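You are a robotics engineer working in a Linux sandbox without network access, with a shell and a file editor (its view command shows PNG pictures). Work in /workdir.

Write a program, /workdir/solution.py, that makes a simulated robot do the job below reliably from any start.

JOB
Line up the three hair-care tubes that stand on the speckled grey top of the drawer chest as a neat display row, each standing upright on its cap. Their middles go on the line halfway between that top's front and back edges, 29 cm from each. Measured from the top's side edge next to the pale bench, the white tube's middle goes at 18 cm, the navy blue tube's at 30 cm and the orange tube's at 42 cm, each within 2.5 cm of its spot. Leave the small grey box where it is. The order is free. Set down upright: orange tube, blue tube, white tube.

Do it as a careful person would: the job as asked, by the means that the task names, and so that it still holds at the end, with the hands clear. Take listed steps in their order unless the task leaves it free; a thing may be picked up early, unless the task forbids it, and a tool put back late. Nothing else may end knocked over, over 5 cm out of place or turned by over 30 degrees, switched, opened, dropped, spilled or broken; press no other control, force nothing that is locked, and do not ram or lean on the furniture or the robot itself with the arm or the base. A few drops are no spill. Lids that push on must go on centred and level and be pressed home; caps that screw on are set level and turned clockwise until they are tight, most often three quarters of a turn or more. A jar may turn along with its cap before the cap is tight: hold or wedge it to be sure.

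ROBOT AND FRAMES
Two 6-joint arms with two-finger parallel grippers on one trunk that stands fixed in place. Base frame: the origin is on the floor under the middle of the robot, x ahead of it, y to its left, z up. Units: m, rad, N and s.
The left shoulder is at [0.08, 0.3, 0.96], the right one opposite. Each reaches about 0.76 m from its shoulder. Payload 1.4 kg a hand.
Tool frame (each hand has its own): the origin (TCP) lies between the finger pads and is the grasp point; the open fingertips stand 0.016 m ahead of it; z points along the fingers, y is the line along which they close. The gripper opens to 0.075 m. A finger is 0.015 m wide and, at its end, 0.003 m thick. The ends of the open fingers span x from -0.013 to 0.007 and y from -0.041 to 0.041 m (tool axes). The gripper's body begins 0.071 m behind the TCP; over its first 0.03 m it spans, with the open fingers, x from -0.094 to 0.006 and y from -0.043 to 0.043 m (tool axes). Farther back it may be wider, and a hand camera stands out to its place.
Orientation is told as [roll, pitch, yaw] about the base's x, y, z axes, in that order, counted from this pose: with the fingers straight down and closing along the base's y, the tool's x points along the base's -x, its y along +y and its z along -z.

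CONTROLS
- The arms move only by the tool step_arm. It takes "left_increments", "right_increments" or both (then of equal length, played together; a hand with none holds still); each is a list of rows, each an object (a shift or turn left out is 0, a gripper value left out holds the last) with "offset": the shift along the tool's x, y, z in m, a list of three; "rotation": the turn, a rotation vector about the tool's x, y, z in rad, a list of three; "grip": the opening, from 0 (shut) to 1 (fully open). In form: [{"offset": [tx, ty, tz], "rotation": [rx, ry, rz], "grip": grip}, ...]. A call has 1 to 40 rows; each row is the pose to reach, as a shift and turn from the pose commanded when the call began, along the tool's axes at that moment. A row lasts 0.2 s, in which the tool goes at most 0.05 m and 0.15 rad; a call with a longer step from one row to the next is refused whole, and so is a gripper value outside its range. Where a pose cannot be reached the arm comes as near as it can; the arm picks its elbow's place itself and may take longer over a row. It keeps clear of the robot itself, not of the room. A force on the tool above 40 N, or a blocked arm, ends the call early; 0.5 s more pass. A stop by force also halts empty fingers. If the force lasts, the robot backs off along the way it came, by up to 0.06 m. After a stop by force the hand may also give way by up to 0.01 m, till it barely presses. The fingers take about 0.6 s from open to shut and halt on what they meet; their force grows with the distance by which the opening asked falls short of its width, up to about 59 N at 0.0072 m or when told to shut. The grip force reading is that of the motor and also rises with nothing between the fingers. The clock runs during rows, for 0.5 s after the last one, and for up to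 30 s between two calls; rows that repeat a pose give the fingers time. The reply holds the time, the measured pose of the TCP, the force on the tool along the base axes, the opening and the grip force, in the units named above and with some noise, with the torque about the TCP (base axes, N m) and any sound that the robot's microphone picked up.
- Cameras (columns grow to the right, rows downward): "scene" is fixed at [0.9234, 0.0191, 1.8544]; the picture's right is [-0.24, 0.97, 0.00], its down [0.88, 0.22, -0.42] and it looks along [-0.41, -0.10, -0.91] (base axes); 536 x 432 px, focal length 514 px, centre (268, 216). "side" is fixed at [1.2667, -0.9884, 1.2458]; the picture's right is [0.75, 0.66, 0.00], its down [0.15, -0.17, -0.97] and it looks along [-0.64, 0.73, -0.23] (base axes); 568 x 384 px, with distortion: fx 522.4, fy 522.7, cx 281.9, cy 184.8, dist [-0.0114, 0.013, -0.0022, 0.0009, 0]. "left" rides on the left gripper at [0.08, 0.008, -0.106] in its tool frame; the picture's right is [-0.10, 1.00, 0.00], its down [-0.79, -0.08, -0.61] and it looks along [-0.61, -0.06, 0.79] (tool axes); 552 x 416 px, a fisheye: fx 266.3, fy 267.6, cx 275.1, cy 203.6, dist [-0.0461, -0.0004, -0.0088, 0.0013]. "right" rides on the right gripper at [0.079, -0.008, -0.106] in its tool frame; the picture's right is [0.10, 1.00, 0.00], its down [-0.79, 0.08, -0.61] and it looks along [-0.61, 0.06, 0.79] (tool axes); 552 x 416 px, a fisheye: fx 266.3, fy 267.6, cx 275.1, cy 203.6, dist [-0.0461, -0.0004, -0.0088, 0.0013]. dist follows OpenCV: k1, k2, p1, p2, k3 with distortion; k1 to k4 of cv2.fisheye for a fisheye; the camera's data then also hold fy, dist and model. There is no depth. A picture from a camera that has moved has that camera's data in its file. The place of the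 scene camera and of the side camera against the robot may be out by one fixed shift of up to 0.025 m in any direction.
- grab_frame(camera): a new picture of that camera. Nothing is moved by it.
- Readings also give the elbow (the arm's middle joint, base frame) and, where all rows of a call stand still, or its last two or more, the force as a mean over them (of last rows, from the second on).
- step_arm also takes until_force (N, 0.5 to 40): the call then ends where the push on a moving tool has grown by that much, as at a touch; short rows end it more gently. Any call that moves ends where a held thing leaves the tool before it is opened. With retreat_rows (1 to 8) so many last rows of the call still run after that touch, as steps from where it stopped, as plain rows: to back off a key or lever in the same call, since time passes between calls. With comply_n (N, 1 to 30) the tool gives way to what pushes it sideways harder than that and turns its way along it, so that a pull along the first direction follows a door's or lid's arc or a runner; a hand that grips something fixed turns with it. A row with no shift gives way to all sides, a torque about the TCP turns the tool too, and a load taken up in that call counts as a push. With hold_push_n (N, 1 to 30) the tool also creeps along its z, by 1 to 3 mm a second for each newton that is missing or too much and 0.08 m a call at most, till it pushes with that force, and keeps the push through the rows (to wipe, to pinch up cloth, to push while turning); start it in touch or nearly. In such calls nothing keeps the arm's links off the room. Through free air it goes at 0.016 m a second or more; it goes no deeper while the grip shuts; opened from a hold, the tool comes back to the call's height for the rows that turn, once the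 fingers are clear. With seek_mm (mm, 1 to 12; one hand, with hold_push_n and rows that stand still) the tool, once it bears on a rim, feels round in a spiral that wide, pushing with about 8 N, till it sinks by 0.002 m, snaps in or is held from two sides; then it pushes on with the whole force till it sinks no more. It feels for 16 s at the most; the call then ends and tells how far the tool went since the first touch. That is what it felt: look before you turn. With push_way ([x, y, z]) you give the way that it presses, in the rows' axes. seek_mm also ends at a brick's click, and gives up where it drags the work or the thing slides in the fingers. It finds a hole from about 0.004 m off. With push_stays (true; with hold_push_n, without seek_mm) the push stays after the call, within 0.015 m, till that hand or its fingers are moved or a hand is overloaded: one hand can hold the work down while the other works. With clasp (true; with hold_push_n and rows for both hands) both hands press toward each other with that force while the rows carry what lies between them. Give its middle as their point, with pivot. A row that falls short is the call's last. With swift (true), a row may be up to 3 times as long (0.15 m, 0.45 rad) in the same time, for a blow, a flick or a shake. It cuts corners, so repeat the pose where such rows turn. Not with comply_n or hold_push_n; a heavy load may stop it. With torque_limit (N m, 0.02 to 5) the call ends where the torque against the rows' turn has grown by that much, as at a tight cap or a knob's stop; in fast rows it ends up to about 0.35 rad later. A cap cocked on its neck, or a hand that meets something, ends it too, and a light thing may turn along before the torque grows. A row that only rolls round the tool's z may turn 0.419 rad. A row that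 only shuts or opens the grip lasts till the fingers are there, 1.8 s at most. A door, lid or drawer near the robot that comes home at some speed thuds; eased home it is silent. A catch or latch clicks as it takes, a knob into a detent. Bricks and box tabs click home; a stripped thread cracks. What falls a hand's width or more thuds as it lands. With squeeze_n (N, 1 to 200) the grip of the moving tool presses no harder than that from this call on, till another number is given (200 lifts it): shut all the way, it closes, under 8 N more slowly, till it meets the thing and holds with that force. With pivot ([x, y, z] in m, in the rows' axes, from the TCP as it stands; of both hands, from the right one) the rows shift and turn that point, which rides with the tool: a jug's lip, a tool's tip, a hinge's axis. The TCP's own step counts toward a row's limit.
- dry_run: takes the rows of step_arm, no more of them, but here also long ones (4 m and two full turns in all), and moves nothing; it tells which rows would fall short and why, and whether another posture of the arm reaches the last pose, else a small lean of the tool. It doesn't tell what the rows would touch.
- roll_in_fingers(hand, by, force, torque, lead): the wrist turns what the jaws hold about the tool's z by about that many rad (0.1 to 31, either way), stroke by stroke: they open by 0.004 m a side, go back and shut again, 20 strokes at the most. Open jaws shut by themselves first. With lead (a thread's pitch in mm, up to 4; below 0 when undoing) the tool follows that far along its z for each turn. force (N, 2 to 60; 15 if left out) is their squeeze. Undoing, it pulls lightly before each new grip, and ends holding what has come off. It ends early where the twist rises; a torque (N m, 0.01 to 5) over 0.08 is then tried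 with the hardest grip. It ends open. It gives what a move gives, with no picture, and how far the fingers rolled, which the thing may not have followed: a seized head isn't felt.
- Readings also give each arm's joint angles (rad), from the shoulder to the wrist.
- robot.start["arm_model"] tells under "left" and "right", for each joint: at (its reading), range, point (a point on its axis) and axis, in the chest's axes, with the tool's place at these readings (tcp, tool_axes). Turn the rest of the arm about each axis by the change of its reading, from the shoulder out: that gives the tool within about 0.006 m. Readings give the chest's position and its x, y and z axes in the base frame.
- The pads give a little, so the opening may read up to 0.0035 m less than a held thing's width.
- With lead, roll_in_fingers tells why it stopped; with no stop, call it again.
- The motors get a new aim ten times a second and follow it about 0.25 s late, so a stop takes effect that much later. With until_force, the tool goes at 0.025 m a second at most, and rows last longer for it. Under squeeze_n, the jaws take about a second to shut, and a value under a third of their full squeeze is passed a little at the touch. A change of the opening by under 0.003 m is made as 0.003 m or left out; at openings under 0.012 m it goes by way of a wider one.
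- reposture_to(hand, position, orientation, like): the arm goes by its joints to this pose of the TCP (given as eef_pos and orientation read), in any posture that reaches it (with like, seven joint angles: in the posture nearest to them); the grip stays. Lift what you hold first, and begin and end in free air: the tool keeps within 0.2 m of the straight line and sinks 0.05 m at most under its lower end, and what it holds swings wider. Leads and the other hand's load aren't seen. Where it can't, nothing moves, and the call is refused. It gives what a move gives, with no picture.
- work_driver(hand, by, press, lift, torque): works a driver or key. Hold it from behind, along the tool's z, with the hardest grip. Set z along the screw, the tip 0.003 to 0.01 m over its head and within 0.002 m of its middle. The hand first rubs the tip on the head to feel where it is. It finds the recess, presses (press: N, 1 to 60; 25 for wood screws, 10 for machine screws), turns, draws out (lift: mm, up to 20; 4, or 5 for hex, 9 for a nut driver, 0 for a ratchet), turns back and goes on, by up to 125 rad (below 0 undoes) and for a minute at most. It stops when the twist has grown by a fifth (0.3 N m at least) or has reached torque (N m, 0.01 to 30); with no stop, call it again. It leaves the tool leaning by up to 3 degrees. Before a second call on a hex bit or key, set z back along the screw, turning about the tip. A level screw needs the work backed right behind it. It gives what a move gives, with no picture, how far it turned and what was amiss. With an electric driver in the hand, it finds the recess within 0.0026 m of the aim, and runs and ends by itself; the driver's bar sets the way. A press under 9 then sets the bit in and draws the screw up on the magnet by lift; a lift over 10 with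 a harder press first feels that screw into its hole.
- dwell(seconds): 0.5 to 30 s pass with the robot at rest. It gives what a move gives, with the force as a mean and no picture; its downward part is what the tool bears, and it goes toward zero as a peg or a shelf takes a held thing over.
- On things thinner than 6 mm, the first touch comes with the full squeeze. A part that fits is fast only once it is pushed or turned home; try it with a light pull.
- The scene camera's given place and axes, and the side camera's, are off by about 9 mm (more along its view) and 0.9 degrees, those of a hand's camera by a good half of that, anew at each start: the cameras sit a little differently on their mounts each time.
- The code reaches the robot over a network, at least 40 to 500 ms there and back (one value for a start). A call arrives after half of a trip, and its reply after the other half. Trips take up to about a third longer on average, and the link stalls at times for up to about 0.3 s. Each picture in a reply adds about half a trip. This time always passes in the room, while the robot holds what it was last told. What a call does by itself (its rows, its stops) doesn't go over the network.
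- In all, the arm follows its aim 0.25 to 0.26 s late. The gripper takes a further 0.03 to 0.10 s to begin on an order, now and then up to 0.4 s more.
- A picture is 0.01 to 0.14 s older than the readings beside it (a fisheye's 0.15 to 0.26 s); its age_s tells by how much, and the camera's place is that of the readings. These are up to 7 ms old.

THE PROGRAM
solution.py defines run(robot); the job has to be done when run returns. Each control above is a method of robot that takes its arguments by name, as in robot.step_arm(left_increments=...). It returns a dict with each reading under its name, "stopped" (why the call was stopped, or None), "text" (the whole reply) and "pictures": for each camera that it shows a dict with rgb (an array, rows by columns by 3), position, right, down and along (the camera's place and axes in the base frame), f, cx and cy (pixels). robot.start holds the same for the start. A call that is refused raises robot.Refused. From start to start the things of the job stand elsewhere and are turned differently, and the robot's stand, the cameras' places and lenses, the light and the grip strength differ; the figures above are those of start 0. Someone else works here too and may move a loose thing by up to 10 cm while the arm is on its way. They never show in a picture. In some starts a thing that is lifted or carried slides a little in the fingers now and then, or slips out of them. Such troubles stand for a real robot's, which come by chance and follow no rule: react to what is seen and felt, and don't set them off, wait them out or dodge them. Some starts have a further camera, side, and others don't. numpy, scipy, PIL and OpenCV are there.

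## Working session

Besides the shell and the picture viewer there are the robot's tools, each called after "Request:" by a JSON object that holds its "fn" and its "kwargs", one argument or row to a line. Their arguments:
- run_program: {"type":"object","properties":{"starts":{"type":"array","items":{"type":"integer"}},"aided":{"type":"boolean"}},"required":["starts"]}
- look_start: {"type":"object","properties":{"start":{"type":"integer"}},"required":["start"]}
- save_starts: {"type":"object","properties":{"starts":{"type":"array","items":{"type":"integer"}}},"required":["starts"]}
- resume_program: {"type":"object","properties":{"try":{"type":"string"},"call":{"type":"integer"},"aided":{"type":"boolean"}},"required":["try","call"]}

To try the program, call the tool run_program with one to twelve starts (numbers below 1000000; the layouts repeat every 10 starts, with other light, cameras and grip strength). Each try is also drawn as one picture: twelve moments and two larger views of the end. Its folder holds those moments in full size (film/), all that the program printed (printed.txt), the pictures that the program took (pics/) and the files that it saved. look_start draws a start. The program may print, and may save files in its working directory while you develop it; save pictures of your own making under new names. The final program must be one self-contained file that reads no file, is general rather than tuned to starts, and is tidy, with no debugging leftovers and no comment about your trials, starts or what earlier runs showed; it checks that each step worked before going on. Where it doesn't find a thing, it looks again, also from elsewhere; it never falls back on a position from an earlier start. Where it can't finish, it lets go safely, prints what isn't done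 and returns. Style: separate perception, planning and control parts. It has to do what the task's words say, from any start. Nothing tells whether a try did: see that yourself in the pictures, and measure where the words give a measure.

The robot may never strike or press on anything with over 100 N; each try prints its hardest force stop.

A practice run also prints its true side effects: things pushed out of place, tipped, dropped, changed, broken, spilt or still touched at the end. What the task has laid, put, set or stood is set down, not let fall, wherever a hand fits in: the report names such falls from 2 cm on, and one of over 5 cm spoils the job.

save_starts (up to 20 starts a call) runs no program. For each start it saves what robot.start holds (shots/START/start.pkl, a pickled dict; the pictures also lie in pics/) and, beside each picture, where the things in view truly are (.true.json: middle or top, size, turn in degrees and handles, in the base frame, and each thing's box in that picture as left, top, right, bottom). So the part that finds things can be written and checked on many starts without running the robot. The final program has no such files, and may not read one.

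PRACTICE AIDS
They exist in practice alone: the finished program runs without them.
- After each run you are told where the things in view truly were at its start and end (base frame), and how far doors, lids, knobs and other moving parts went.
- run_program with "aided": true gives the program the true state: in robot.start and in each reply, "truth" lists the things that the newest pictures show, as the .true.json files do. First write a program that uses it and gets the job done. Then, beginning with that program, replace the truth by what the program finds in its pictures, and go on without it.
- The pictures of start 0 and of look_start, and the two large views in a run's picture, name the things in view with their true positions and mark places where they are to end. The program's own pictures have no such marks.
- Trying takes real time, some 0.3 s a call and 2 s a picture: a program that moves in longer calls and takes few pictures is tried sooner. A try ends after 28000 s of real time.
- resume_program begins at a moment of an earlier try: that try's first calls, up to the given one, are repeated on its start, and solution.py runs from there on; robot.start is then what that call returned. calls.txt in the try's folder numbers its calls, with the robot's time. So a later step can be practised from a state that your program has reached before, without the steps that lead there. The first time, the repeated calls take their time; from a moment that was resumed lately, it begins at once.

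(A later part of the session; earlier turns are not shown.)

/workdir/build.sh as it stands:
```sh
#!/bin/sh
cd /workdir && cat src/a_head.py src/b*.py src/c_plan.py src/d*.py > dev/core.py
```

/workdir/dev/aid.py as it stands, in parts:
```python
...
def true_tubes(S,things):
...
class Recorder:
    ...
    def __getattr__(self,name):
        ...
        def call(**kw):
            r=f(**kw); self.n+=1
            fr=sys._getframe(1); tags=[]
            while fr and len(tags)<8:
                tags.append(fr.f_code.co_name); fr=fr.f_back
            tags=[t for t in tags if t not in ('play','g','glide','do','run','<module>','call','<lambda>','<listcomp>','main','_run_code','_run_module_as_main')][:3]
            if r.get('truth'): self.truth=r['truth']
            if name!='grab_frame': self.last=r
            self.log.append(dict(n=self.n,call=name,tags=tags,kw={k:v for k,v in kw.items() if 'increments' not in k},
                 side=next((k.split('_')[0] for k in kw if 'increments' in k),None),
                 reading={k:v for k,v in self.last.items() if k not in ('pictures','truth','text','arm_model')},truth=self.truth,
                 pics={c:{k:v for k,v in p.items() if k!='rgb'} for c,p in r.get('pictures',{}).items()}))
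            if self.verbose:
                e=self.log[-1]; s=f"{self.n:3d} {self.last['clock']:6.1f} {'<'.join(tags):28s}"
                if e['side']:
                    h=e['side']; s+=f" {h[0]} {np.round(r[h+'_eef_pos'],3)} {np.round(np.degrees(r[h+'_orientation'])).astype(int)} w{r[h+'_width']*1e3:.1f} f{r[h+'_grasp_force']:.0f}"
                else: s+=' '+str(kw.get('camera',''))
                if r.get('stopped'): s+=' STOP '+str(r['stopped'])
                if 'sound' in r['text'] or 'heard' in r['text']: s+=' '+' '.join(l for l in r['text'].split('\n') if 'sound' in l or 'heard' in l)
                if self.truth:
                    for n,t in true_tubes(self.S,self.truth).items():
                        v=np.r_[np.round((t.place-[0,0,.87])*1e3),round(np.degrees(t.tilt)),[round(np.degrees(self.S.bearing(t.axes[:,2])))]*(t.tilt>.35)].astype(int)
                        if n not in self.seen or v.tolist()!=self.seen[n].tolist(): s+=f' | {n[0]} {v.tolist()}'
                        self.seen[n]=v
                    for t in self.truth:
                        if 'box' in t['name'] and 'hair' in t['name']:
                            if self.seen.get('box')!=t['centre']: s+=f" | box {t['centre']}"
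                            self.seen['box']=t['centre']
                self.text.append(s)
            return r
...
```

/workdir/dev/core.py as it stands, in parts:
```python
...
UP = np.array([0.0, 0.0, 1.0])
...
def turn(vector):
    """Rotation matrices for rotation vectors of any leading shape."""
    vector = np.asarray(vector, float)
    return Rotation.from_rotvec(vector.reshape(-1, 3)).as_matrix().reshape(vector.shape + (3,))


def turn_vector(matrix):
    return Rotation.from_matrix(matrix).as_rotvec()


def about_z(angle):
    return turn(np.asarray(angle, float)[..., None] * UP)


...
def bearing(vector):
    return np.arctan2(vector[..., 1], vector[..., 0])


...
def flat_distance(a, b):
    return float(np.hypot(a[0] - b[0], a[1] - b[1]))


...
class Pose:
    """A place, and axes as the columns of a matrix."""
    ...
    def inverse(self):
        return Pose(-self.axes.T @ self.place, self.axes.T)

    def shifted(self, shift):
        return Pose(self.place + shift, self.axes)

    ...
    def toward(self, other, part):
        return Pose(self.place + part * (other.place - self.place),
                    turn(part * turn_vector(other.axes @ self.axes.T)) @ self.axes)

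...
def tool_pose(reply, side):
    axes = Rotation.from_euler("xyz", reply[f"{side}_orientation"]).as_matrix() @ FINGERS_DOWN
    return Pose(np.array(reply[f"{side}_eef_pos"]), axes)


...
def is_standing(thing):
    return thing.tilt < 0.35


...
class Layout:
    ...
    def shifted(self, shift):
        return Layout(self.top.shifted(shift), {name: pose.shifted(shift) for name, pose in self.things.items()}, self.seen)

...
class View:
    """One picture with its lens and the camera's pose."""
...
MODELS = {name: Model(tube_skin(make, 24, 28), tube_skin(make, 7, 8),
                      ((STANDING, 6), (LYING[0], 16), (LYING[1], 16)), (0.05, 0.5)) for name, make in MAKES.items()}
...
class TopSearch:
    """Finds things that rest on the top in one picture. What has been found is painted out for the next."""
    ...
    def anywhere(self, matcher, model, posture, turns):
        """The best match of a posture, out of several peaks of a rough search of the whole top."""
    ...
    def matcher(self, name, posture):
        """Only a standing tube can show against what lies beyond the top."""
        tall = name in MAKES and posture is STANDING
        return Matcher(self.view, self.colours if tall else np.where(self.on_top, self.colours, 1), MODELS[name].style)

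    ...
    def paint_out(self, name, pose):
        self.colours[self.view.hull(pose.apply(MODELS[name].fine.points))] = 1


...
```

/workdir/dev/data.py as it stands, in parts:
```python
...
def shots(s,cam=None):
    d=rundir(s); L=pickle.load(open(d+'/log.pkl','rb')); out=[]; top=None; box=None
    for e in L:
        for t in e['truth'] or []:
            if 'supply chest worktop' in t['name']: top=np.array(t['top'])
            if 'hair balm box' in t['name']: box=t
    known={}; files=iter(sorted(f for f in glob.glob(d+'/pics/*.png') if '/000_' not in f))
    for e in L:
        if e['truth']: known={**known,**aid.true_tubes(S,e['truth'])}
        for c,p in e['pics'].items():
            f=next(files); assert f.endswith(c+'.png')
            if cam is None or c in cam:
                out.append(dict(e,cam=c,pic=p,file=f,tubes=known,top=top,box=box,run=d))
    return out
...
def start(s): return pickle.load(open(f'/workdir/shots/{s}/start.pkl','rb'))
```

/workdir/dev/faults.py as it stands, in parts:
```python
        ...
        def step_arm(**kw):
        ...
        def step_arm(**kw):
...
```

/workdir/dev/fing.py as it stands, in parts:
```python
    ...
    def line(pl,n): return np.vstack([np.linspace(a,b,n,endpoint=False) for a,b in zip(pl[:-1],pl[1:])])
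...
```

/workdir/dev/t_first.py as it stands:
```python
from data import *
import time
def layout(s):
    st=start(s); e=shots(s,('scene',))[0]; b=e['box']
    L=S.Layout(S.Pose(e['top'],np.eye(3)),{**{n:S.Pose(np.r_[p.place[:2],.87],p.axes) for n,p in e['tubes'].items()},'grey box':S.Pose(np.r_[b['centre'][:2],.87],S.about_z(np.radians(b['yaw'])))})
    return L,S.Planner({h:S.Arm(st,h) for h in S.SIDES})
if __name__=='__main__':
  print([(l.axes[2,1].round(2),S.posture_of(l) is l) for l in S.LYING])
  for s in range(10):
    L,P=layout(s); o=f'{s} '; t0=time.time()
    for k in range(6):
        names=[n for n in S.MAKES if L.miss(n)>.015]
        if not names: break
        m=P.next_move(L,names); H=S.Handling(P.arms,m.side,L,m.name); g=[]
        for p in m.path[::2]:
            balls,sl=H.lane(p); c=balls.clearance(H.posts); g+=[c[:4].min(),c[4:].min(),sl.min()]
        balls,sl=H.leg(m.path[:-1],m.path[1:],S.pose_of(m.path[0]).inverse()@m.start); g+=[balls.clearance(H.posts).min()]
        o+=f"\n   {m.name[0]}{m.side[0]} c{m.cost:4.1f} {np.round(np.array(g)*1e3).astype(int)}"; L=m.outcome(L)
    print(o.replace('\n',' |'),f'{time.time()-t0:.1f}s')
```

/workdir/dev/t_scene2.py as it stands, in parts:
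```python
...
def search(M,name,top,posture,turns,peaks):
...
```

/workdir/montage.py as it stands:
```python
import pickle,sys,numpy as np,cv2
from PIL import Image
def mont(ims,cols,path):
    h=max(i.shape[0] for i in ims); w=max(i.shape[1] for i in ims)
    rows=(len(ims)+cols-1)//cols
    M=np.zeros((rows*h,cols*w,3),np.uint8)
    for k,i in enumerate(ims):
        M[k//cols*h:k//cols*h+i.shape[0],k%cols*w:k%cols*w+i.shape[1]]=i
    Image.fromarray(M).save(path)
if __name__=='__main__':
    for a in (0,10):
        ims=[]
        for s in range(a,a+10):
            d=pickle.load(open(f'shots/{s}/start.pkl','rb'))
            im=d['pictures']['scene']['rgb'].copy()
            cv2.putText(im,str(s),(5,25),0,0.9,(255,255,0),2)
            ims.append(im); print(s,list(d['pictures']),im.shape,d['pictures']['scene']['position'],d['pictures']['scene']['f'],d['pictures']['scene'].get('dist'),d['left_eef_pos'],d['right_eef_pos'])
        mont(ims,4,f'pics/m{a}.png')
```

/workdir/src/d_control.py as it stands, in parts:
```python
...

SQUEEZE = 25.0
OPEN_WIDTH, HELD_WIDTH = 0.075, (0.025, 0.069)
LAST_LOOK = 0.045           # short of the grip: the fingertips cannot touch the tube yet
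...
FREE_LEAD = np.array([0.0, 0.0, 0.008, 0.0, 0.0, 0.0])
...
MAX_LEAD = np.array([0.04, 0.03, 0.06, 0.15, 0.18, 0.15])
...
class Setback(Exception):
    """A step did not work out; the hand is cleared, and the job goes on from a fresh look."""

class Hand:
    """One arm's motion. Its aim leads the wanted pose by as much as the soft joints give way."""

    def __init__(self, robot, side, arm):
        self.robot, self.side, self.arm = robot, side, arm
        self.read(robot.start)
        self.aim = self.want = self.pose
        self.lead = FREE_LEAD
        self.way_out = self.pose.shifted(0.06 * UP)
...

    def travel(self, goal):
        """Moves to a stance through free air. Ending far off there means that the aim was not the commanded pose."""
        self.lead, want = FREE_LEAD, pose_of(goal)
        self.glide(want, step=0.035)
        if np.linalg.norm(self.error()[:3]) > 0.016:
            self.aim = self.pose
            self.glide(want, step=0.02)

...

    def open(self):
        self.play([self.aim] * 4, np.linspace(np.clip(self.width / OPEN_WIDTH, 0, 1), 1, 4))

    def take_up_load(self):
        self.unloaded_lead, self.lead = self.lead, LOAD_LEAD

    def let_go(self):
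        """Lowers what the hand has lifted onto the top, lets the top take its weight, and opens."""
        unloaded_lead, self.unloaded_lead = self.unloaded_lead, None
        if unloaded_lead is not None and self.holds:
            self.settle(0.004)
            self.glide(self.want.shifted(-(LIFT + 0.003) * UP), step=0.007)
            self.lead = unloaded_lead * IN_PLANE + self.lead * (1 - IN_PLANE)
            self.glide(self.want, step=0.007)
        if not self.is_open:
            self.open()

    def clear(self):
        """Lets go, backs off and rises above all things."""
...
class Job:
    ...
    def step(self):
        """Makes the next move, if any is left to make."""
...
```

```bash
cd /workdir; grep -n "step_arm<open" runs/0*/trace.txt | grep -v " w7[45]" | cut -c1-220; echo; grep -n -B12 -A12 "step_arm<open.*w55.1" runs/0*/trace.txt | cut -c1-220; echo; grep -n -A14 "FAULT" runs/025_start27/trace.txt | cut -c1-220
```

```text
runs/025_start23/trace.txt:204:130  262.9 step_arm<open<let_go         l [0.458 0.184 0.972] [ -1 -65  39] w55.1 f0 | o [470, 196, 0, 0]
runs/025_start24/trace.txt:198:129  232.1 step_arm<open<let_go         l [0.446 0.167 0.975] [ -4 -79  14] w57.8 f1 | n [432, 168, 0, 1]

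runs/025_start23/trace.txt-192-121  250.6 step_arm<bring<carry         l [0.438 0.185 0.972] [  1 -37  44] w53.2 f22 | o [408, 174, 9, 27, 36]
runs/025_start23/trace.txt-193-122  250.6 grab<survey<check_unmoved    scene
runs/025_start23/trace.txt-194-   saw o[-203, 199]?L n[-72, -41] w[-181, -140] g[100, 48] top[623, -39]
runs/025_start23/trace.txt-195-123  254.2 step_arm<bring<carry         l [0.453 0.181 0.974] [  2 -61  35] w53.2 f23 | o [457, 198, 1, 5]
runs/025_start23/trace.txt-196-124  254.2 grab<close_up<sight          left
runs/025_start23/trace.txt-197-   fit q0.97 foot[462, 185, 14] d[16, 7, 0] lean[-2.2, -0.6]
runs/025_start23/trace.txt-198-   in hand [6, 0, 2] lead[1, 0, 11, 0, -36, 0]
runs/025_start23/trace.txt-199-125  256.1 step_arm<bring<carry         l [0.454 0.181 0.974] [  2 -62  35] w53.2 f22 | o [459, 198, 1, 4]
runs/025_start23/trace.txt-200-126  257.0 step_arm<settle<let_go       l [0.454 0.182 0.974] [  2 -62  35] w53.2 f22 | o [460, 198, 1, 4]
runs/025_start23/trace.txt-201-127  257.9 step_arm<settle<let_go       l [0.454 0.181 0.973] [  1 -62  35] w53.2 f23
runs/025_start23/trace.txt-202-128  259.3 step_arm<let_go<clear        l [0.458 0.184 0.972] [ -2 -65  39] w53.2 f22 | o [466, 200, 1, 3]
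runs/025_start23/trace.txt-203-129  260.2 step_arm<let_go<clear        l [0.458 0.184 0.971] [ -1 -65  38] w53.2 f22
runs/025_start23/trace.txt:204:130  262.9 step_arm<open<let_go         l [0.458 0.184 0.972] [ -1 -65  39] w55.1 f0 | o [470, 196, 0, 0]
runs/025_start23/trace.txt-205-131  265.2 step_arm<clear<make          l [0.364 0.121 1.009] [  0 -62  37] w52.8 f3 | o [374, 140, 41, 2]
runs/025_start23/trace.txt-206-132  266.5 step_arm<clear<make          l [0.365 0.122 1.038] [  1 -69  21] w52.8 f3 | o [387, 141, 66, 6]
runs/025_start23/trace.txt-207-133  268.0 step_arm<travel<clear        l [0.358 0.12  1.161] [  2 -72   9] w52.8 f4 | o [386, 133, 187, 8]
runs/025_start23/trace.txt-208-134  269.1 step_arm<travel<clear        l [0.37  0.122 1.186] [ -1 -70  10] w52.8 f3 | o [392, 130, 212, 6]
runs/025_start23/trace.txt-209-135  271.0 step_arm<open<let_go         l [0.372 0.12  1.195] [ -5 -71  15] w74.9 f0 heard: thud | o [386, 124, 1, 4]
runs/025_start23/trace.txt-210-136  271.0 grab<survey<look             scene | o [386, 125, 1, 2]
runs/025_start23/trace.txt-211-   saw o[-234, 162] n[-72, -41] w[-181, -140] g[100, 47] top[623, -39]
runs/025_start23/trace.txt-212-   plan white tube right [[442, -179, 960, 8, 70], [398, -27, 960, 7, 70], [623, 81, 960, 16, 70]] 4.5
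runs/025_start23/trace.txt-213-137  287.9 step_arm<travel<rest         l [0.331 0.302 1.195] [ -6 -72   6] w74.9 f0 | o [386, 124, 0, 0]
runs/025_start23/trace.txt-214-138  288.8 step_arm<travel<rest         l [0.329 0.3   1.185] [ -1 -70   1] w74.9 f0
runs/025_start23/trace.txt-215-139  290.3 step_arm<travel<approach     r [ 0.334 -0.197  1.178] [ -1 -69   9] w74.9 f0
runs/025_start23/trace.txt-216-140  290.3 grab<survey<check_unmoved    scene

40:## FAULT topple_0
41- 27   54.2 step_arm<bring<carry         r [0.533 0.139 0.97 ] [  1 -53  15] w56.4 f22 | o [502, 131, 6, 18]
42-## Setback: the right hand was stopped: made up by the harness.
43- 28   55.9 step_arm<let_go<clear        r [0.538 0.142 0.969] [  2 -55  14] w56.1 f26 | o [501, 131, 7, 22, 13]
44- 29   57.3 step_arm<let_go<clear        r [0.544 0.144 0.966] [  4 -56  12] w56.1 f27 | o [502, 131, 8, 24, 12]
45- 30   59.7 step_arm<open<let_go         r [0.53  0.136 0.934] [ -1 -50  16] w75.1 f0 | o [577, 113, 29, 97, 26]
46- 31   62.1 step_arm<clear<step          r [0.447 0.116 1.017] [ -1 -50  17] w75.1 f0
47- 32   63.2 step_arm<clear<step          r [0.444 0.113 1.043] [ -1 -60  17] w75.1 f0
48- 33   64.8 step_arm<travel<clear        r [0.439 0.102 1.171] [  0 -68  16] w75.1 f0
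49- 34   64.8 grab<survey<look             scene
50-   saw o[-46, 94]L n[-102, 242] w[-112, -29] g[169, 162] top[618, 18]
51- 35   74.9 step_arm<travel<rest         r [ 0.336 -0.298  1.186] [ -2 -68   2] w75.1 f0
52- 36   74.9 grab<survey<look             scene
53-   saw o[-46, 93]L n[-102, 242] w[-112, -29] g[169, 162] top[618, 18]
54-   plan white tube left [[506, -12, 960, -32, 70], [451, 109, 960, -26, 70], [396, 230, 960, -32, 70]] 5.4
```

```bash
cd /workdir; cat > solution.py <<'EOF'
import numpy as np
def show(tag, r):
    print('==', tag, 'stopped:', r['stopped'], 'keys:', [k for k in r if not k.startswith(('left','right','chest'))])
    print('\n'.join(l for l in r['text'].split('\n') if not l.startswith(('right','chest','left_joint','left_elbow','left_ft'))))
def run(robot):
    # left hand: up and back toward the shoulder in free air, until a joint limit is met
    r = robot.step_arm(left_increments=[{'offset':[0,0,-0.04*k],'grip':0.7} for k in range(1,8)]); show('up', r)
    r = robot.step_arm(left_increments=[{'offset':[0,0,-0.04*k]} for k in range(1,10)]); show('up more', r)
    r = robot.step_arm(left_increments=[{'grip':g} for g in (0.7,0.8,0.9,1.0)]); show('ramp', r)
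    r = robot.step_arm(left_increments=[{'grip':1.0}]); show('single', r)
    r = robot.step_arm(left_increments=[{'offset':[0,0,0.02*k]} for k in range(1,4)]); show('down', r)
    r = robot.step_arm(left_increments=[{'offset':[0,0,0.02*k]} for k in range(1,4)]); show('down', r)
EOF
```

```text
(no output)
```

Request:
{"fn": "run_program", "kwargs": {
  "starts": [0],
  "aided": true
}}

```text
start 0: the program ran to its end; ended at 7 s after 6 calls; force stops 0; side effects: none; picture: runs/026_start0/film.png
truly, at the start (base frame, m): orange conditioner tube middle [0.5, -0.018, 0.969], turned 110.0 degrees; supply chest worktop top [0.62, 0.02, 0.87], turned 90.0 degrees; navy hair mask tube middle [0.52, 0.112, 0.974], turned 60.0 degrees; white scalp cream tube middle [0.51, -0.158, 0.959], turned 130.0 degrees; scalp cream flip lid middle [0.51, -0.158, 0.873], turned to -0.0 degrees (shut 0.0, open 150.0); hair mask flip lid middle [0.52, 0.112, 0.873], turned to -0.0 degrees (shut 0.0, open 150.0); conditioner flip lid middle [0.5, -0.018, 0.873], turned to -0.0 degrees (shut 0.0, open 150.0)
truly, at the end (base frame, m): orange conditioner tube middle [0.5, -0.018, 0.969], turned 110.0 degrees; supply chest worktop top [0.62, 0.02, 0.87], turned 90.0 degrees; navy hair mask tube middle [0.52, 0.112, 0.974], turned 60.0 degrees; white scalp cream tube middle [0.51, -0.158, 0.959], turned 130.0 degrees; scalp cream flip lid middle [0.51, -0.158, 0.873], turned to -0.0 degrees (shut 0.0, open 150.0); hair mask flip lid middle [0.52, 0.112, 0.873], turned to -0.0 degrees (shut 0.0, open 150.0); conditioner flip lid middle [0.5, -0.018, 0.873], turned to -0.0 degrees (shut 0.0, open 150.0)
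truly, parts that move: scalp cream flip lid turns from 0 (shut) to 150 (open) degrees: -0 at the start, -0 to -0 on the way, -0 at the end; hair mask flip lid turns from 0 (shut) to 150 (open) degrees: -0 at the start, -0 to -0 on the way, -0 at the end; conditioner flip lid turns from 0 (shut) to 150 (open) degrees: -0 at the start, -0 to -0 on the way, -0 at the end
== up stopped: None keys: ['stopped', 'text', 'clock', 'truth', 'pictures']
clock: 1.4
left_eef_pos: [0.3026, 0.2988, 1.0336]
left_orientation: [-0.005, -0.002, -0.005]
left_wrist_force: [2.2, 1.5, 1.9]
left_width: 0.0529
left_grasp_force: 0.0
left hand out of reach, approached as far as the arm can: row 4 (row 4: joint 4 at its end (1 is at the shoulder); short by 0.013 m and 0.0 rad)
left joints allow a turn about the tool's z of: [1.92, -1.92]
== up more stopped: None keys: ['stopped', 'text', 'clock', 'truth', 'pictures']
clock: 2.2
left_eef_pos: [0.3026, 0.299, 1.0336]
left_orientation: [-0.005, -0.002, -0.003]
left_wrist_force: [-1.5, 0.0, -1.2]
left_width: 0.0529
left_grasp_force: 0.1
left hand out of reach, approached as far as the arm can: row 1 (row 1: joint 4 at its end (1 is at the shoulder); short by 0.039 m and 0.0 rad)
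left joints allow a turn about the tool's z of: [1.92, -1.92]
== ramp stopped: None keys: ['stopped', 'text', 'clock', 'truth', 'pictures']
clock: 3.8
left_eef_pos: [0.3028, 0.299, 1.0336]
left_orientation: [-0.005, -0.002, -0.003]
left_wrist_force: [-0.4, 0.8, -0.6]
left_mean force: [0.11, 0.44, -0.48]
left_width: 0.075
left_grasp_force: 0.1
left joints allow a turn about the tool's z of: [1.92, -1.92]
== single stopped: None keys: ['stopped', 'text', 'clock', 'truth', 'pictures']
clock: 4.7
left_eef_pos: [0.3028, 0.299, 1.0336]
left_orientation: [-0.005, -0.002, -0.003]
left_wrist_force: [1.2, 0.6, -0.9]
left_mean force: [0.5, 0.3, -0.04]
left_width: 0.075
left_grasp_force: 0.0
left joints allow a turn about the tool's z of: [1.92, -1.92]
== down stopped: None keys: ['stopped', 'text', 'clock', 'truth', 'pictures']
clock: 5.9
left_eef_pos: [0.3083, 0.2988, 0.9749]
left_orientation: [-0.005, -0.009, -0.003]
left_wrist_force: [5.1, 0.0, 2.5]
left_width: 0.075
left_grasp_force: 0.1
left joints allow a turn about the tool's z of: [2.094, -2.094]
== down stopped: None keys: ['stopped', 'text', 'clock', 'truth', 'pictures']
clock: 7.1
left_eef_pos: [0.3071, 0.2985, 0.9139]
left_orientation: [-0.006, -0.019, -0.004]
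left_wrist_force: [1.1, -0.4, 1.2]
left_width: 0.075
left_grasp_force: 0.0
left joints allow a turn about the tool's z of: [2.094, -2.094]
```

```bash
cd /workdir; cp -r src dev/src_v2a; python - <<'EOF'
import re
p='src/d_control.py'; s=open(p).read()
old=s[s.index('class Hand:'):s.index('    def travel(self, goal):')]
new='''def line(first, last, step):
    """Poses that lead straight from one pose to another, by at most a step each."""
    angle = np.linalg.norm(turn_vector(last.axes @ first.axes.T))
    count = int(max(np.linalg.norm(last.place - first.place) / step, angle / min(4 * step, 0.14))) + 1
    return [first.toward(last, (k + 1) / count) for k in range(count - 1)] + [last]


class Hand:
    """One arm's motion. Its aim leads the wanted pose by as much as the soft joints give way."""

    def __init__(self, robot, side, arm):
        self.robot, self.side, self.arm = robot, side, arm
        self.read(robot.start)
        self.aim = self.want = self.pose
        self.lead = FREE_LEAD
        self.way_out = self.pose.shifted(0.06 * UP)
        self.unloaded_lead = None

    def read(self, reply):
        self.pose, self.width = tool_pose(reply, self.side), reply[f"{self.side}_width"]
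        self.fell_short = "out of reach" in reply["text"]

    @property
    def holds(self):
        return HELD_WIDTH[0] < self.width < HELD_WIDTH[1]

    @property
    def is_open(self):
        return self.width > OPEN_WIDTH - 0.002

    def plane(self, place):
        return about_z(bearing(place - self.arm.base))

    def error(self):
        """What is missing to the wanted pose, as a lead."""
        plane = self.plane(self.want.place)
        return np.r_[(self.want.place - self.pose.place) @ plane, turn_vector(self.want.axes @ self.pose.axes.T) @ plane]

    def trim(self, gain):
        if not self.fell_short:
            self.lead = np.clip(self.lead + gain * self.error(), -MAX_LEAD, MAX_LEAD)

    def play(self, aims, grips=(), **options):
        """Sends aims as the rows of one call. Where a row falls short, the aim has only gone as far as the hand."""
        steps = [self.aim.inverse() @ aim for aim in aims]
        rows = [{"offset": step.place.tolist(), "rotation": turn_vector(step.axes).tolist()} for step in steps]
        for row, grip in zip(rows, grips):
            row["grip"] = float(grip)
        ahead = self.pose.inverse() @ self.aim
        try:
            reply = self.robot.step_arm(**{f"{self.side}_increments": rows}, **options)
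        except self.robot.Refused as refusal:
            raise Setback(f"a move of the {self.side} hand was refused: {refusal}") from refusal
        self.read(reply)
        self.aim = self.pose @ ahead if self.fell_short else aims[-1]
        if reply["stopped"]:
            self.give_up(f"was stopped: {reply['stopped']}")

    def give_up(self, reason):
        """The commanded pose is no longer known, so the aim starts anew from where the hand is."""
        self.aim = self.want = self.pose
        self.lead = FREE_LEAD
        raise Setback(f"the {self.side} hand {reason}")

    def glide(self, want, step):
        """Moves to a pose on a straight line, by at most a step in each row, or as near to it as the arm can."""
        plane = self.plane(want.place)
        last = Pose(want.place + plane @ self.lead[:3], turn(plane @ self.lead[3:]) @ want.axes)
        for _ in line(self.aim, last, step):
            self.play(line(self.aim, last, step)[:MAX_ROWS])
            if self.aim is last:
                break
        self.want = want
        error = self.error()
        if np.linalg.norm(error[:3]) > 0.05 or np.linalg.norm(error[3:]) > 0.25:
            self.give_up("did not get where it was sent")

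    def settle(self, within):
        """Trims the lead until the hand is where it is wanted."""
        for _ in range(3):
            error = self.error()
            if self.fell_short or np.linalg.norm(error[:3]) < within and np.linalg.norm(error[3:]) < 8 * within:
                return
            self.trim(0.8)
            self.glide(self.want, step=0.01)

'''
s=s.replace(old,new)
s=s.replace('''    def open(self):
        self.play([self.aim] * 4, np.linspace(np.clip(self.width / OPEN_WIDTH, 0, 1), 1, 4))
''','''    def open(self):
        """Opens gently; if that call ends early, all at once."""
        for grips in np.linspace(np.clip(self.width / OPEN_WIDTH, 0, 1), 1, 4), [1.0], [1.0] * 4:
            if not self.is_open:
                self.play([self.aim] * len(grips), grips)
        if not self.is_open:
            raise Setback(f"the {self.side} hand did not open")
''')
s=s.replace('''        if not self.is_open:
            self.open()

    def clear''','''        self.open()

    def clear''')
s=s.replace('SQUEEZE = 25.0\n','MAX_ROWS = 40\nSQUEEZE = 25.0\n')
open(p,'w').write(s)

p='dev/aid.py'; s=open(p).read()
s=s.replace("""                if self.truth:
                    for n,t in true_tubes""","""                odd=[l for l in r['text'].split('\\n') if name!='grab_frame' and not l.startswith(('left_','right_','clock','chest','truth')) and 'joints allow' not in l and 'heard' not in l and l.strip()]
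                if odd: s+=' TEXT '+' / '.join(odd)[:260]
                if self.truth:
                    for n,t in true_tubes""",1)
open(p,'w').write(s)
EOF
./build.sh; python -c "
import pickle
s=pickle.load(open('shots/100/start.pkl','rb')); print(repr(s['text'])[:300]); print(s.keys())"; cat dev/replay_scene.py; grep -n "fill_in" runs/0*/trace.txt | cut -c1-100
```

```text
'clock: 0.0\nleft_eef_pos: [0.3052, 0.2983, 0.8846]\nleft_orientation: [-0.005, 0.0, -0.009]\nleft_wrist_force: [-0.6, -0.1, -0.2]\nleft_ft_torque: [0.01, -0.01, 0.01]\nleft_width: 0.075\nleft_grasp_force: 0.1\nleft_joint angles: [0.005, 0.138, 0.0, 2.066, 0.937, 1.566, -0.003]\nleft_elbow: [0.1158,
dict_keys(['stopped', 'text', 'clock', 'left_eef_pos', 'left_orientation', 'left_wrist_force', 'left_ft_torque', 'left_width', 'left_grasp_force', 'left_joint angles', 'left_elbow', 'right_eef_pos', 'right_orientation', 'right_wrist_force', 'right_ft_torque', 'right_width', 'right_grasp_force', 'right_joint angles', 'right_elbow', 'chest position', 'chest axes', 'pictures', 'arm_model'])
from data import *
import json
d=sys.argv[1]; files=sorted(f for f in glob.glob(d+'/pics/*_scene.png') if '/000_' not in f)
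def pic(f):
    j=json.load(open(f[:-4]+'.json')); return dict(j,rgb=np.array(Image.open(f))[...,:3])
v=S.View(pic(files[0])); top=S.TopFinder(v).find(); shift=(S.TOP_HEIGHT-top.place[2])*S.UP; L=S.Layout(top.shifted(shift),{})
for f in files[1:int(sys.argv[2])]:
    v=S.View(pic(f)); v.pose=v.pose.shifted(shift); search=S.TopSearch(v,L.top); o=f[-13:-10]
    for n in S.MODELS:
        p=search.find(n,L.things.get(n),False)
        if p:
            m=S.Matcher(v,search.colours,S.MODELS[n].style).match(S.MODELS[n].fine,p)
            o+=f" {n[0]}{np.round((p.place-L.top.place)[:2]*1e3).astype(int)}{'' if S.is_standing(p) else 'L'} q{m.likeness:.2f}"; search.paint_out(n,p); L=L.with_thing(n,p)
        else: o+=f' {n[0]} -'
    print(o)
runs/009_start20/trace.txt:154:107  182.5 grab<fill_in<look            left
runs/009_start20/trace.txt:157:110  193.9 grab<fill_in<look            right
runs/018_start37/trace.txt:139: 83  117.1 grab<fill_in<look            left
runs/018_start39/trace.txt:13: 11   15.7 grab<fill_in<look            left
runs/018_start39/trace.txt:24: 18   28.0 grab<fill_in<look            left
runs/018_start39/trace.txt:35: 25   39.8 grab<fill_in<look            left
runs/018_start39/trace.txt:46: 32   53.0 grab<fill_in<look            left
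runs/018_start39/trace.txt:57: 39   65.5 grab<fill_in<look            left
runs/018_start39/trace.txt:68: 46   78.2 grab<fill_in<look            left
runs/018_start39/trace.txt:79: 53   91.4 grab<fill_in<look            left
runs/018_start39/trace.txt:90: 60  103.7 grab<fill_in<look            left
runs/018_start39/trace.txt:101: 67  116.2 grab<fill_in<look            left
runs/018_start39/trace.txt:112: 74  129.4 grab<fill_in<look            left
runs/018_start39/trace.txt:123: 81  142.8 grab<fill_in<look            left
runs/018_start39/trace.txt:134: 88  156.0 grab<fill_in<look            left
runs/018_start39/trace.txt:145: 95  168.4 grab<fill_in<look            left
runs/018_start39/trace.txt:156:102  180.4 grab<fill_in<look            left
runs/018_start39/trace.txt:167:109  192.3 grab<fill_in<look            left
runs/018_start39/trace.txt:178:116  205.5 grab<fill_in<look            left
runs/018_start39/trace.txt:189:123  218.2 grab<fill_in<look            left
runs/018_start39/trace.txt:200:130  230.9 grab<fill_in<look            left
runs/018_start39/trace.txt:211:137  242.9 grab<fill_in<look            left
runs/018_start39/trace.txt:222:144  255.0 grab<fill_in<look            left
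runs/018_start39/trace.txt:233:151  268.9 grab<fill_in<look            left
runs/018_start39/trace.txt:244:158  281.5 grab<fill_in<look            left
runs/018_start39/trace.txt:255:165  293.7 grab<fill_in<look            left
runs/018_start39/trace.txt:266:172  306.2 grab<fill_in<look            left
runs/025_start24/trace.txt:210:139  267.6 grab<fill_in<look            left
runs/025_start24/trace.txt:213:142  284.2 grab<fill_in<look            right
runs/025_start24/trace.txt:284:188  401.7 grab<fill_in<look            left
runs/025_start24/trace.txt:287:191  414.1 grab<fill_in<look            right
runs/025_start24/trace.txt:310:206  455.6 grab<fill_in<look            left
runs/025_start24/trace.txt:313:209  466.4 grab<fill_in<look            right
runs/025_start24/trace.txt:335:223  507.5 grab<fill_in<look            left
runs/025_start24/trace.txt:338:226  519.2 grab<fill_in<look            right
runs/025_start24/trace.txt:360:240  562.1 grab<fill_in<look            left
runs/025_start24/trace.txt:363:243  573.6 grab<fill_in<look            right
runs/025_start24/trace.txt:385:257  617.4 grab<fill_in<look            left
runs/025_start24/trace.txt:388:260  629.5 grab<fill_in<look            right
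runs/025_start24/trace.txt:410:274  671.7 grab<fill_in<look            left
runs/025_start24/trace.txt:413:277  683.5 grab<fill_in<look            right
runs/025_start24/trace.txt:435:291  731.3 grab<fill_in<look            left
runs/025_start24/trace.txt:438:294  743.0 grab<fill_in<look            right
runs/025_start26/trace.txt:50: 33   79.4 grab<fill_in<look            left
runs/025_start26/trace.txt:53: 36   91.8 grab<fill_in<look            right
runs/025_start26/trace.txt:75: 50  158.1 grab<fill_in<look            left
runs/025_start26/trace.txt:78: 53  174.6 grab<fill_in<look            right
runs/025_start26/trace.txt:100: 67  248.4 grab<fill_in<look            left
runs/025_start26/trace.txt:103: 70  265.0 grab<fill_in<look            right
runs/025_start26/trace.txt:125: 84  337.0 grab<fill_in<look            left
runs/025_start26/trace.txt:128: 87  350.8 grab<fill_in<look            right
runs/025_start26/trace.txt:150:101  413.0 grab<fill_in<look            left
runs/025_start26/trace.txt:153:104  425.6 grab<fill_in<look            right
runs/025_start26/trace.txt:175:118  475.5 grab<fill_in<look            left
runs/025_start26/trace.txt:178:121  486.5 grab<fill_in<look            right
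runs/025_start26/trace.txt:200:135  537.8 grab<fill_in<look            left
runs/025_start26/trace.txt:203:138  549.5 grab<fill_in<look            right
runs/025_start26/trace.txt:225:152  604.8 grab<fill_in<look            left
runs/025_start26/trace.txt:228:155  616.6 grab<fill_in<look            right
runs/025_start26/trace.txt:250:169  672.4 grab<fill_in<look            left
runs/025_start26/trace.txt:253:172  684.7 grab<fill_in<look            right
runs/025_start26/trace.txt:275:186  741.4 grab<fill_in<look            left
runs/025_start26/trace.txt:278:189  753.9 grab<fill_in<look            right
runs/025_start26/trace.txt:300:203  808.6 grab<fill_in<look            left
runs/025_start26/trace.txt:303:206  820.6 grab<fill_in<look            right
runs/025_start26/trace.txt:325:220  882.9 grab<fill_in<look            left
runs/025_start26/trace.txt:328:223  897.8 grab<fill_in<look            right
runs/025_start26/trace.txt:350:237  964.4 grab<fill_in<look            left
runs/025_start26/trace.txt:353:240  978.7 grab<fill_in<look            right
runs/025_start26/trace.txt:375:254 1045.4 grab<fill_in<look            left
runs/025_start26/trace.txt:378:257 1060.6 grab<fill_in<look            right
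runs/025_start26/trace.txt:400:271 1127.1 grab<fill_in<look            left
runs/025_start26/trace.txt:403:274 1140.5 grab<fill_in<look            right
runs/025_start26/trace.txt:425:288 1205.3 grab<fill_in<look            left
runs/025_start26/trace.txt:428:291 1219.2 grab<fill_in<look            right
runs/025_start26/trace.txt:450:305 1283.4 grab<fill_in<look            left
runs/025_start26/trace.txt:453:308 1296.9 grab<fill_in<look            right
runs/025_start26/trace.txt:475:322 1363.1 grab<fill_in<look            left
runs/025_start26/trace.txt:478:325 1377.5 grab<fill_in<look            right
runs/025_start26/trace.txt:500:339 1441.9 grab<fill_in<look            left
runs/025_start26/trace.txt:503:342 1455.7 grab<fill_in<look            right
runs/025_start26/trace.txt:525:356 1520.0 grab<fill_in<look            left
runs/025_start26/trace.txt:528:359 1533.9 grab<fill_in<look            right
runs/025_start26/trace.txt:550:373 1597.0 grab<fill_in<look            left
runs/025_start26/trace.txt:553:376 1611.2 grab<fill_in<look            right
runs/025_start26/trace.txt:575:390 1677.7 grab<fill_in<look            left
runs/025_start26/trace.txt:578:393 1691.5 grab<fill_in<look            right
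runs/025_start26/trace.txt:600:407 1757.3 grab<fill_in<look            left
runs/025_start26/trace.txt:603:410 1771.3 grab<fill_in<look            right
runs/025_start26/trace.txt:625:424 1836.5 grab<fill_in<look            left
runs/025_start26/trace.txt:628:427 1851.2 grab<fill_in<look            right
runs/025_start26/trace.txt:650:441 1915.7 grab<fill_in<look            left
runs/025_start26/trace.txt:653:444 1930.6 grab<fill_in<look            right
runs/025_start26/trace.txt:675:458 1999.2 grab<fill_in<look            left
runs/025_start26/trace.txt:678:461 2014.3 grab<fill_in<look            right
runs/025_start26/trace.txt:700:475 2083.2 grab<fill_in<look            left
runs/025_start26/trace.txt:703:478 2098.3 grab<fill_in<look            right
runs/025_start26/trace.txt:725:492 2165.8 grab<fill_in<look            left
runs/025_start26/trace.txt:728:495 2180.4 grab<fill_in<look            right
runs/025_start26/trace.txt:750:509 2246.1 grab<fill_in<look            left
runs/025_start26/trace.txt:753:512 2259.4 grab<fill_in<look            right
```

```bash
cd /workdir/dev; cat > t_fill.py <<'EOF'
from data import *
import json,re,aid,pickle
def pic(f):
    j=json.load(open(f[:-4]+'.json')); return dict(j,rgb=np.array(Image.open(f))[...,:3])
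for d,mx in (('009_start20',2),('018_start37',1),('018_start39',1),('025_start24',4),('025_start26',2)):
    d='../runs/'+d; L=pickle.load(open(d+'/log.pkl','rb')); files=sorted(f for f in glob.glob(d+'/pics/*.png') if '/000_' not in f)
    grabs=[e for e in L if e['call']=='grab_frame']; assert len(grabs)==len(files),(len(grabs),len(files))
    T={}; top=None; k=0
    for e in L:
        T.update(aid.true_tubes(S,e['truth']))
        for t in e['truth']:
            if 'supply chest worktop' in t['name']: top=S.Pose(np.array(t['top']),np.eye(3))
        if e['call']=='grab_frame' and 'fill_in' in e['tags'] and k<mx:
            k+=1; f=files[[g['n'] for g in grabs].index(e['n'])]; v=S.View(pic(f)); search=S.TopSearch(v,top); o=f[8:]
            for n in S.MAKES:
                model=S.MODELS[n]; ms=[search.anywhere(search.matcher(n,p),model,p,t) for p,t in model.postures]
                o+=f"\n    {n[0]} true{np.round((T[n].place-top.place)*1e3).astype(int)}{'' if S.is_standing(T[n]) else 'L'} "+' '.join(f"[{'S' if S.is_standing(m.pose) else 'L'} q{m.likeness:.2f} s{m.score:.0f} d{S.flat_distance(m.pose.place,T[n].place)*1e3:.0f}]" for m in ms)
                ms=[m for m in ms if m.likeness>search.CLEAR]
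                if ms: search.paint_out(n,max(ms,key=lambda m:m.score).pose)
            print(o)
EOF
python t_fill.py
```

```text
009_start20/pics/127_left.png
    o true[   8 -121    0] [S q0.79 s11 d30] [L q0.66 s5 d225] [L q0.68 s6 d221]
    n true[ 7 -2  0] [S q0.73 s11 d20] [L q0.59 s3 d70] [L q0.49 s2 d56]
    w true[-462 -343 -941] [S q0.25 s0 d492] [L q0.31 s0 d465] [L q0.31 s0 d467]
009_start20/pics/131_right.png
    o true[   8 -121    0] [S q0.83 s21 d5] [L q0.69 s7 d292] [L q0.71 s8 d286]
    n true[ 7 -2  0] [S q0.85 s16 d5] [L q0.53 s2 d79] [L q0.56 s3 d70]
    w true[-462 -343 -941] [S q0.39 s1 d961] [L q0.51 s1 d574] [L q0.49 s1 d586]
018_start37/pics/084_left.png
    o true[-120  110    0] [S q0.92 s33 d8] [L q0.74 s12 d71] [L q0.75 s12 d71]
    n true[-100  240    0] [S q0.83 s22 d5] [L q0.72 s7 d388] [L q0.66 s6 d347]
    w true[-110  -30    0] [S q0.91 s13 d9] [L q0.72 s6 d79] [L q0.68 s5 d76]
018_start39/pics/012_left.png
    o true[-120  -58    0] [S q0.88 s21 d12] [L q0.75 s9 d57] [L q0.74 s9 d57]
    n true[-100   72    0] [S q0.83 s20 d8] [L q0.56 s3 d62] [L q0.61 s2 d380]
    w true[-110 -198    0] [S q0.93 s14 d31] [L q0.70 s4 d57] [L q0.63 s3 d54]
025_start24/pics/161_left.png
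    o true[  -2 -123    0] [S q0.94 s24 d42] [L q0.68 s4 d36] [L q0.72 s5 d34]
    n true[-334  297 -957] [S q0.51 s2 d552] [L q0.40 s1 d464] [L q0.41 s1 d520]
    w true[-110 -198    0] [S q0.93 s14 d37] [L q0.63 s3 d67] [L q0.52 s2 d67]
025_start24/pics/165_right.png
    o true[  -2 -123    0] [S q0.77 s9 d246] [L q0.41 s1 d101] [L q0.43 s2 d33]
    n true[-334  297 -957] [S q0.60 s4 d108] [L q0.41 s1 d565] [L q0.31 s1 d565]
    w true[-110 -198    0] [S q0.58 s7 d12] [L q0.58 s5 d77] [L q0.54 s4 d76]
025_start24/pics/213_left.png
    o true[  -2 -123    0] [S q0.94 s23 d43] [L q0.66 s4 d51] [L q0.70 s4 d35]
    n true[-334  297 -957] [S q0.44 s2 d398] [L q0.37 s1 d323] [L q0.28 s1 d346]
    w true[  4 132   0] [S q0.91 s16 d43] [L q0.67 s5 d45] [L q0.61 s3 d41]
025_start24/pics/217_right.png
    o true[  -2 -123    0] [S q0.85 s25 d32] [L q0.75 s8 d290] [L q0.73 s8 d284]
    n true[-334  297 -957] [S q0.61 s4 d115] [L q0.35 s0 d420] [L q0.31 s0 d211]
    w true[  4 132   0] [S q0.51 s3 d34] [L q0.60 s2 d100] [L q0.53 s2 d64]
025_start26/pics/041_left.png
    o true[-478 -347 -952] [S q0.32 s1 d572] [L q0.42 s2 d538] [L q0.49 s3 d568]
    n true[-195  130    0] [S q0.75 s14 d33] [L q0.60 s4 d41] [L q0.57 s3 d35]
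    w true[-205 -140    0] [S q0.88 s12 d14] [L q0.66 s4 d84] [L q0.56 s2 d82]
025_start26/pics/045_right.png
    o true[-478 -347 -952] [S q0.65 s6 d772] [L q0.54 s3 d455] [L q0.59 s4 d452]
    n true[-195  130    0] [S q0.90 s21 d32] [L q0.59 s3 d32] [L q0.60 s3 d29]
    w true[-205 -140    0] [S q0.49 s5 d17] [L q0.59 s5 d54] [L q0.58 s4 d51]
```

```bash
cd /workdir; for s in 21 22 25 27 28; do echo "== $s"; grep -E "plan |^##" runs/025_start$s/trace.txt | cut -c1-170 | head -24; done; cat dev/t_rescue.py
```

```text
== 21
   plan orange tube right [[519, -101, 960, 8, 70], [613, -130, 960, -15, 70], [638, -160, 960, -24, 70]] 4.4
   plan navy tube left [[521, 37, 960, -32, 70], [572, 3, 960, -30, 70], [623, -30, 960, -32, 70]] 3.4
## FAULT topple_0
## Setback: the left hand was stopped: made up by the harness.
   plan orange tube right [[616, -147, 960, -24, 70], [442, -70, 960, -1, 70], [393, -220, 960, 0, 70]] 6.7
   plan orange tube right [[399, -220, 960, 0, 70], [446, -71, 960, -1, 70], [621, -150, 960, -24, 70]] 5.2
   plan orange tube right [[610, -149, 960, -24, 70], [441, -73, 960, -1, 70], [392, -223, 960, 0, 70]] 6.7
   plan orange tube right [[401, -223, 960, 0, 70], [448, -72, 960, -2, 70], [624, -151, 960, -24, 70]] 5.2
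   plan orange tube right [[613, -148, 960, -24, 70], [440, -72, 960, -1, 70], [390, -222, 960, -8, 70]] 6.9
   plan orange tube right [[401, -222, 960, 0, 70], [446, -71, 960, -1, 70], [621, -151, 960, -24, 70]] 5.2
   plan orange tube right [[613, -148, 960, -24, 70], [442, -73, 960, -1, 70], [393, -223, 960, 0, 70]] 6.8
   plan orange tube right [[398, -220, 960, 0, 70], [446, -71, 960, -1, 70], [621, -151, 960, -24, 70]] 5.2
   plan white tube right [[511, -236, 960, 16, 70], [496, -21, 960, 17, 70], [621, 89, 960, 24, 70]] 4.2
   plan none
## Done: the orange tube stands 6 mm from its spot.
## Not done: the navy tube is not standing.
## Done: the white tube stands 9 mm from its spot.
== 22
   plan orange tube left [[548, 135, 960, -8, 70], [440, 29, 960, -20, 70], [490, -121, 960, -32, 70]] 4.3
## FAULT topple_-90
## Setback: the left hand was stopped: made up by the harness.
   plan navy tube left [[567, 257, 960, -16, 70], [617, 135, 960, -49, 70], [667, 12, 960, -56, 70]] 34.7
   plan none
## Not done: the orange tube is not standing.
## Done: the navy tube stands 8 mm from its spot.
## Not done: the white tube stands 192 mm from its spot.
== 25
   plan orange tube left [[443, 27, 960, -8, 70], [554, -9, 960, -16, 70], [629, -89, 960, -32, 70]] 4.7
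## FAULT topple_0
## Setback: the left hand was stopped: made up by the harness.
   plan navy tube left [[454, 156, 960, -16, 70], [400, 38, 960, -6, 70], [625, 28, 960, -8, 70]] 5.4
   plan none
## Not done: the orange tube is not standing.
## Done: the navy tube stands 1 mm from its spot.
## Not done: the white tube stands 317 mm from its spot.
== 27
   plan orange tube right [[508, 133, 960, 16, 70], [404, 85, 960, 16, 70], [451, -165, 960, 16, 70]] 4.4
## FAULT topple_0
## Setback: the right hand was stopped: made up by the harness.
   plan white tube left [[506, -12, 960, -32, 70], [451, 109, 960, -26, 70], [396, 230, 960, -32, 70]] 5.4
   plan orange tube left [[605, 124, 894, 26, 45], [489, 15, 894, -20, 45], [374, -95, 894, -66, 45]] 19.8
## Setback: the fingers missed the orange tube.
   plan orange tube left [[609, 126, 894, 26, 45], [492, 16, 894, -20, 45], [374, -95, 894, -66, 45]] 43.2
## Setback: the fingers missed the orange tube.
   plan navy tube left [[523, 259, 960, -64, 70], [599, -122, 960, -54, 70], [625, 18, 960, -24, 70]] 10.4
## Setback: the white tube is not where it was.
   plan navy tube right [[538, 196, 960, 64, 70], [501, 29, 960, 53, 70], [626, 17, 960, 40, 70]] 4.4
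   plan none
## Not done: the orange tube is not standing.
## Done: the navy tube stands 11 mm from its spot.
## Not done: the white tube stands 239 mm from its spot.
== 28
   plan orange tube right [[497, -120, 960, 16, 70], [557, -127, 960, 3, 70], [616, -133, 960, 0, 70]] 3.6
   plan navy tube left [[524, 52, 960, -24, 70], [574, 39, 960, -27, 70], [624, 27, 960, -32, 70]] 3.4
## FAULT topple_-60
## Setback: the left hand was stopped: made up by the harness.
   plan white tube right [[515, -231, 960, 0, 70], [550, -223, 960, -7, 70], [544, 77, 960, 8, 70]] 30.9
   plan navy tube right [[463, -20, 894, 98, 45], [421, -73, 894, 104, 45], [378, -126, 894, 109, 45]] 3.5
## Setback: the navy tube is not in front of the right hand.
   plan navy tube right [[463, -20, 894, 98, 45], [421, -73, 894, 104, 45], [378, -126, 894, 109, 45]] 3.5
## Setback: the navy tube is not in front of the right hand.
   plan navy tube right [[464, -20, 894, 98, 45], [421, -73, 894, 104, 45], [378, -126, 894, 109, 45]] 3.5
## Setback: the navy tube is not in front of the right hand.
   plan navy tube right [[463, -20, 894, 99, 45], [421, -73, 894, 104, 45], [378, -126, 894, 109, 45]] 3.5
## Setback: the navy tube is not in front of the right hand.
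   plan navy tube right [[463, -20, 894, 98, 45], [420, -73, 894, 104, 45], [378, -126, 894, 109, 45]] 3.5
## Setback: the navy tube is not in front of the right hand.
   plan navy tube right [[464, -20, 894, 98, 45], [421, -73, 894, 104, 45], [378, -126, 894, 109, 45]] 3.5
   plan navy tube right [[398, -175, 894, -65, -27], [426, -164, 950, -48, 22], [454, -154, 960, -31, 70]] 4.7
   plan white tube left [[545, 86, 960, -24, 70], [580, 116, 960, -19, 70], [615, 147, 960, -16, 70]] 3.3
   plan navy tube left [[466, -159, 960, -40, 70], [594, 28, 960, -11, 70], [619, 19, 960, -8, 70]] 4.3
   plan none
   plan none
## Done: the orange tube stands 5 mm from its spot.
## Done: the navy tube stands 7 mm from its spot.
## Done: the white tube stands 2 mm from its spot.
from t_first import *
def falls(seed,per):
    rng=np.random.default_rng(seed); out=[]
    for s in range(10):
        L,P=layout(s); states=[]
        for k in range(6):
            names=[n for n in S.MAKES if L.miss(n)>.015]
            if not names: break
            m=P.next_move(L,names); states.append((L,m)); L=m.outcome(L)
        n=0
        while n<per:
            L,m=states[rng.integers(len(states))]; t=rng.uniform(0,2); k=int(t); pt=m.path[k]+(t-k)*(m.path[k+1]-m.path[k])
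            yaw=rng.uniform(-np.pi,np.pi); c=pt[:3]*[1,1,0]+S.direction(yaw)*rng.uniform(.05,.12)+[0,0,.87]
            tube=S.Pose(c,S.about_z(yaw))@S.LYING[rng.integers(2)]
            b=S.balls_of(m.name,tube); posts=np.vstack([S.posts_of(*i) for i in L.without(m.name).things.items()])
            if S.Balls(b[:,:3],b[:,3]).clearance(posts)<0.0 or L.inset(c)<.02: continue
            out.append((s,L.with_thing(m.name,tube),m.name)); n+=1
    return out
def solve(job):
    s,L,name=job; P=S.Planner({h:S.Arm(start(s),h) for h in S.SIDES}); o=''; t0=time.time(); spot=S.spot_of(L.things[name]); worst=0
    for k in range(9):
        names=[n for n in S.MAKES if not S.is_standing(L.things[n]) or L.miss(n)>.015]
        if not names: break
        t1=time.time(); m=P.next_move(L,names); worst=max(worst,time.time()-t1)
        if m is None: break
        o+=f" {m.name[0]}{m.side[0]}{'D' if m.is_drag else '' if S.is_standing(m.start) else 'R'}{m.cost:.0f}"; L=m.outcome(L)
    pol=min((a.polar(spot)[0],abs(np.degrees(S.wrapped(2*(spot[2]-a.polar(spot)[1]))/2))) for a in P.arms.values())
    return (not names),f"{s} {name[0]} {spot[:2]} r{pol[0]:.2f} rel{pol[1]:3.0f} {'OK  ' if not names else 'FAIL'} {worst:.0f}s{o}"
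if __name__=='__main__':
    f='/tmp/falls.pkl'
    if not os.path.exists(f): pickle.dump(falls(0,5),open(f,'wb'))
    from multiprocessing import Pool
    R=Pool(2).map(solve,pickle.load(open(f,'rb')),1)
    for ok,t in sorted(R,key=lambda r:r[1].split(' r')[1]): print(t)
    print(np.mean([r[0] for r in R]))
```

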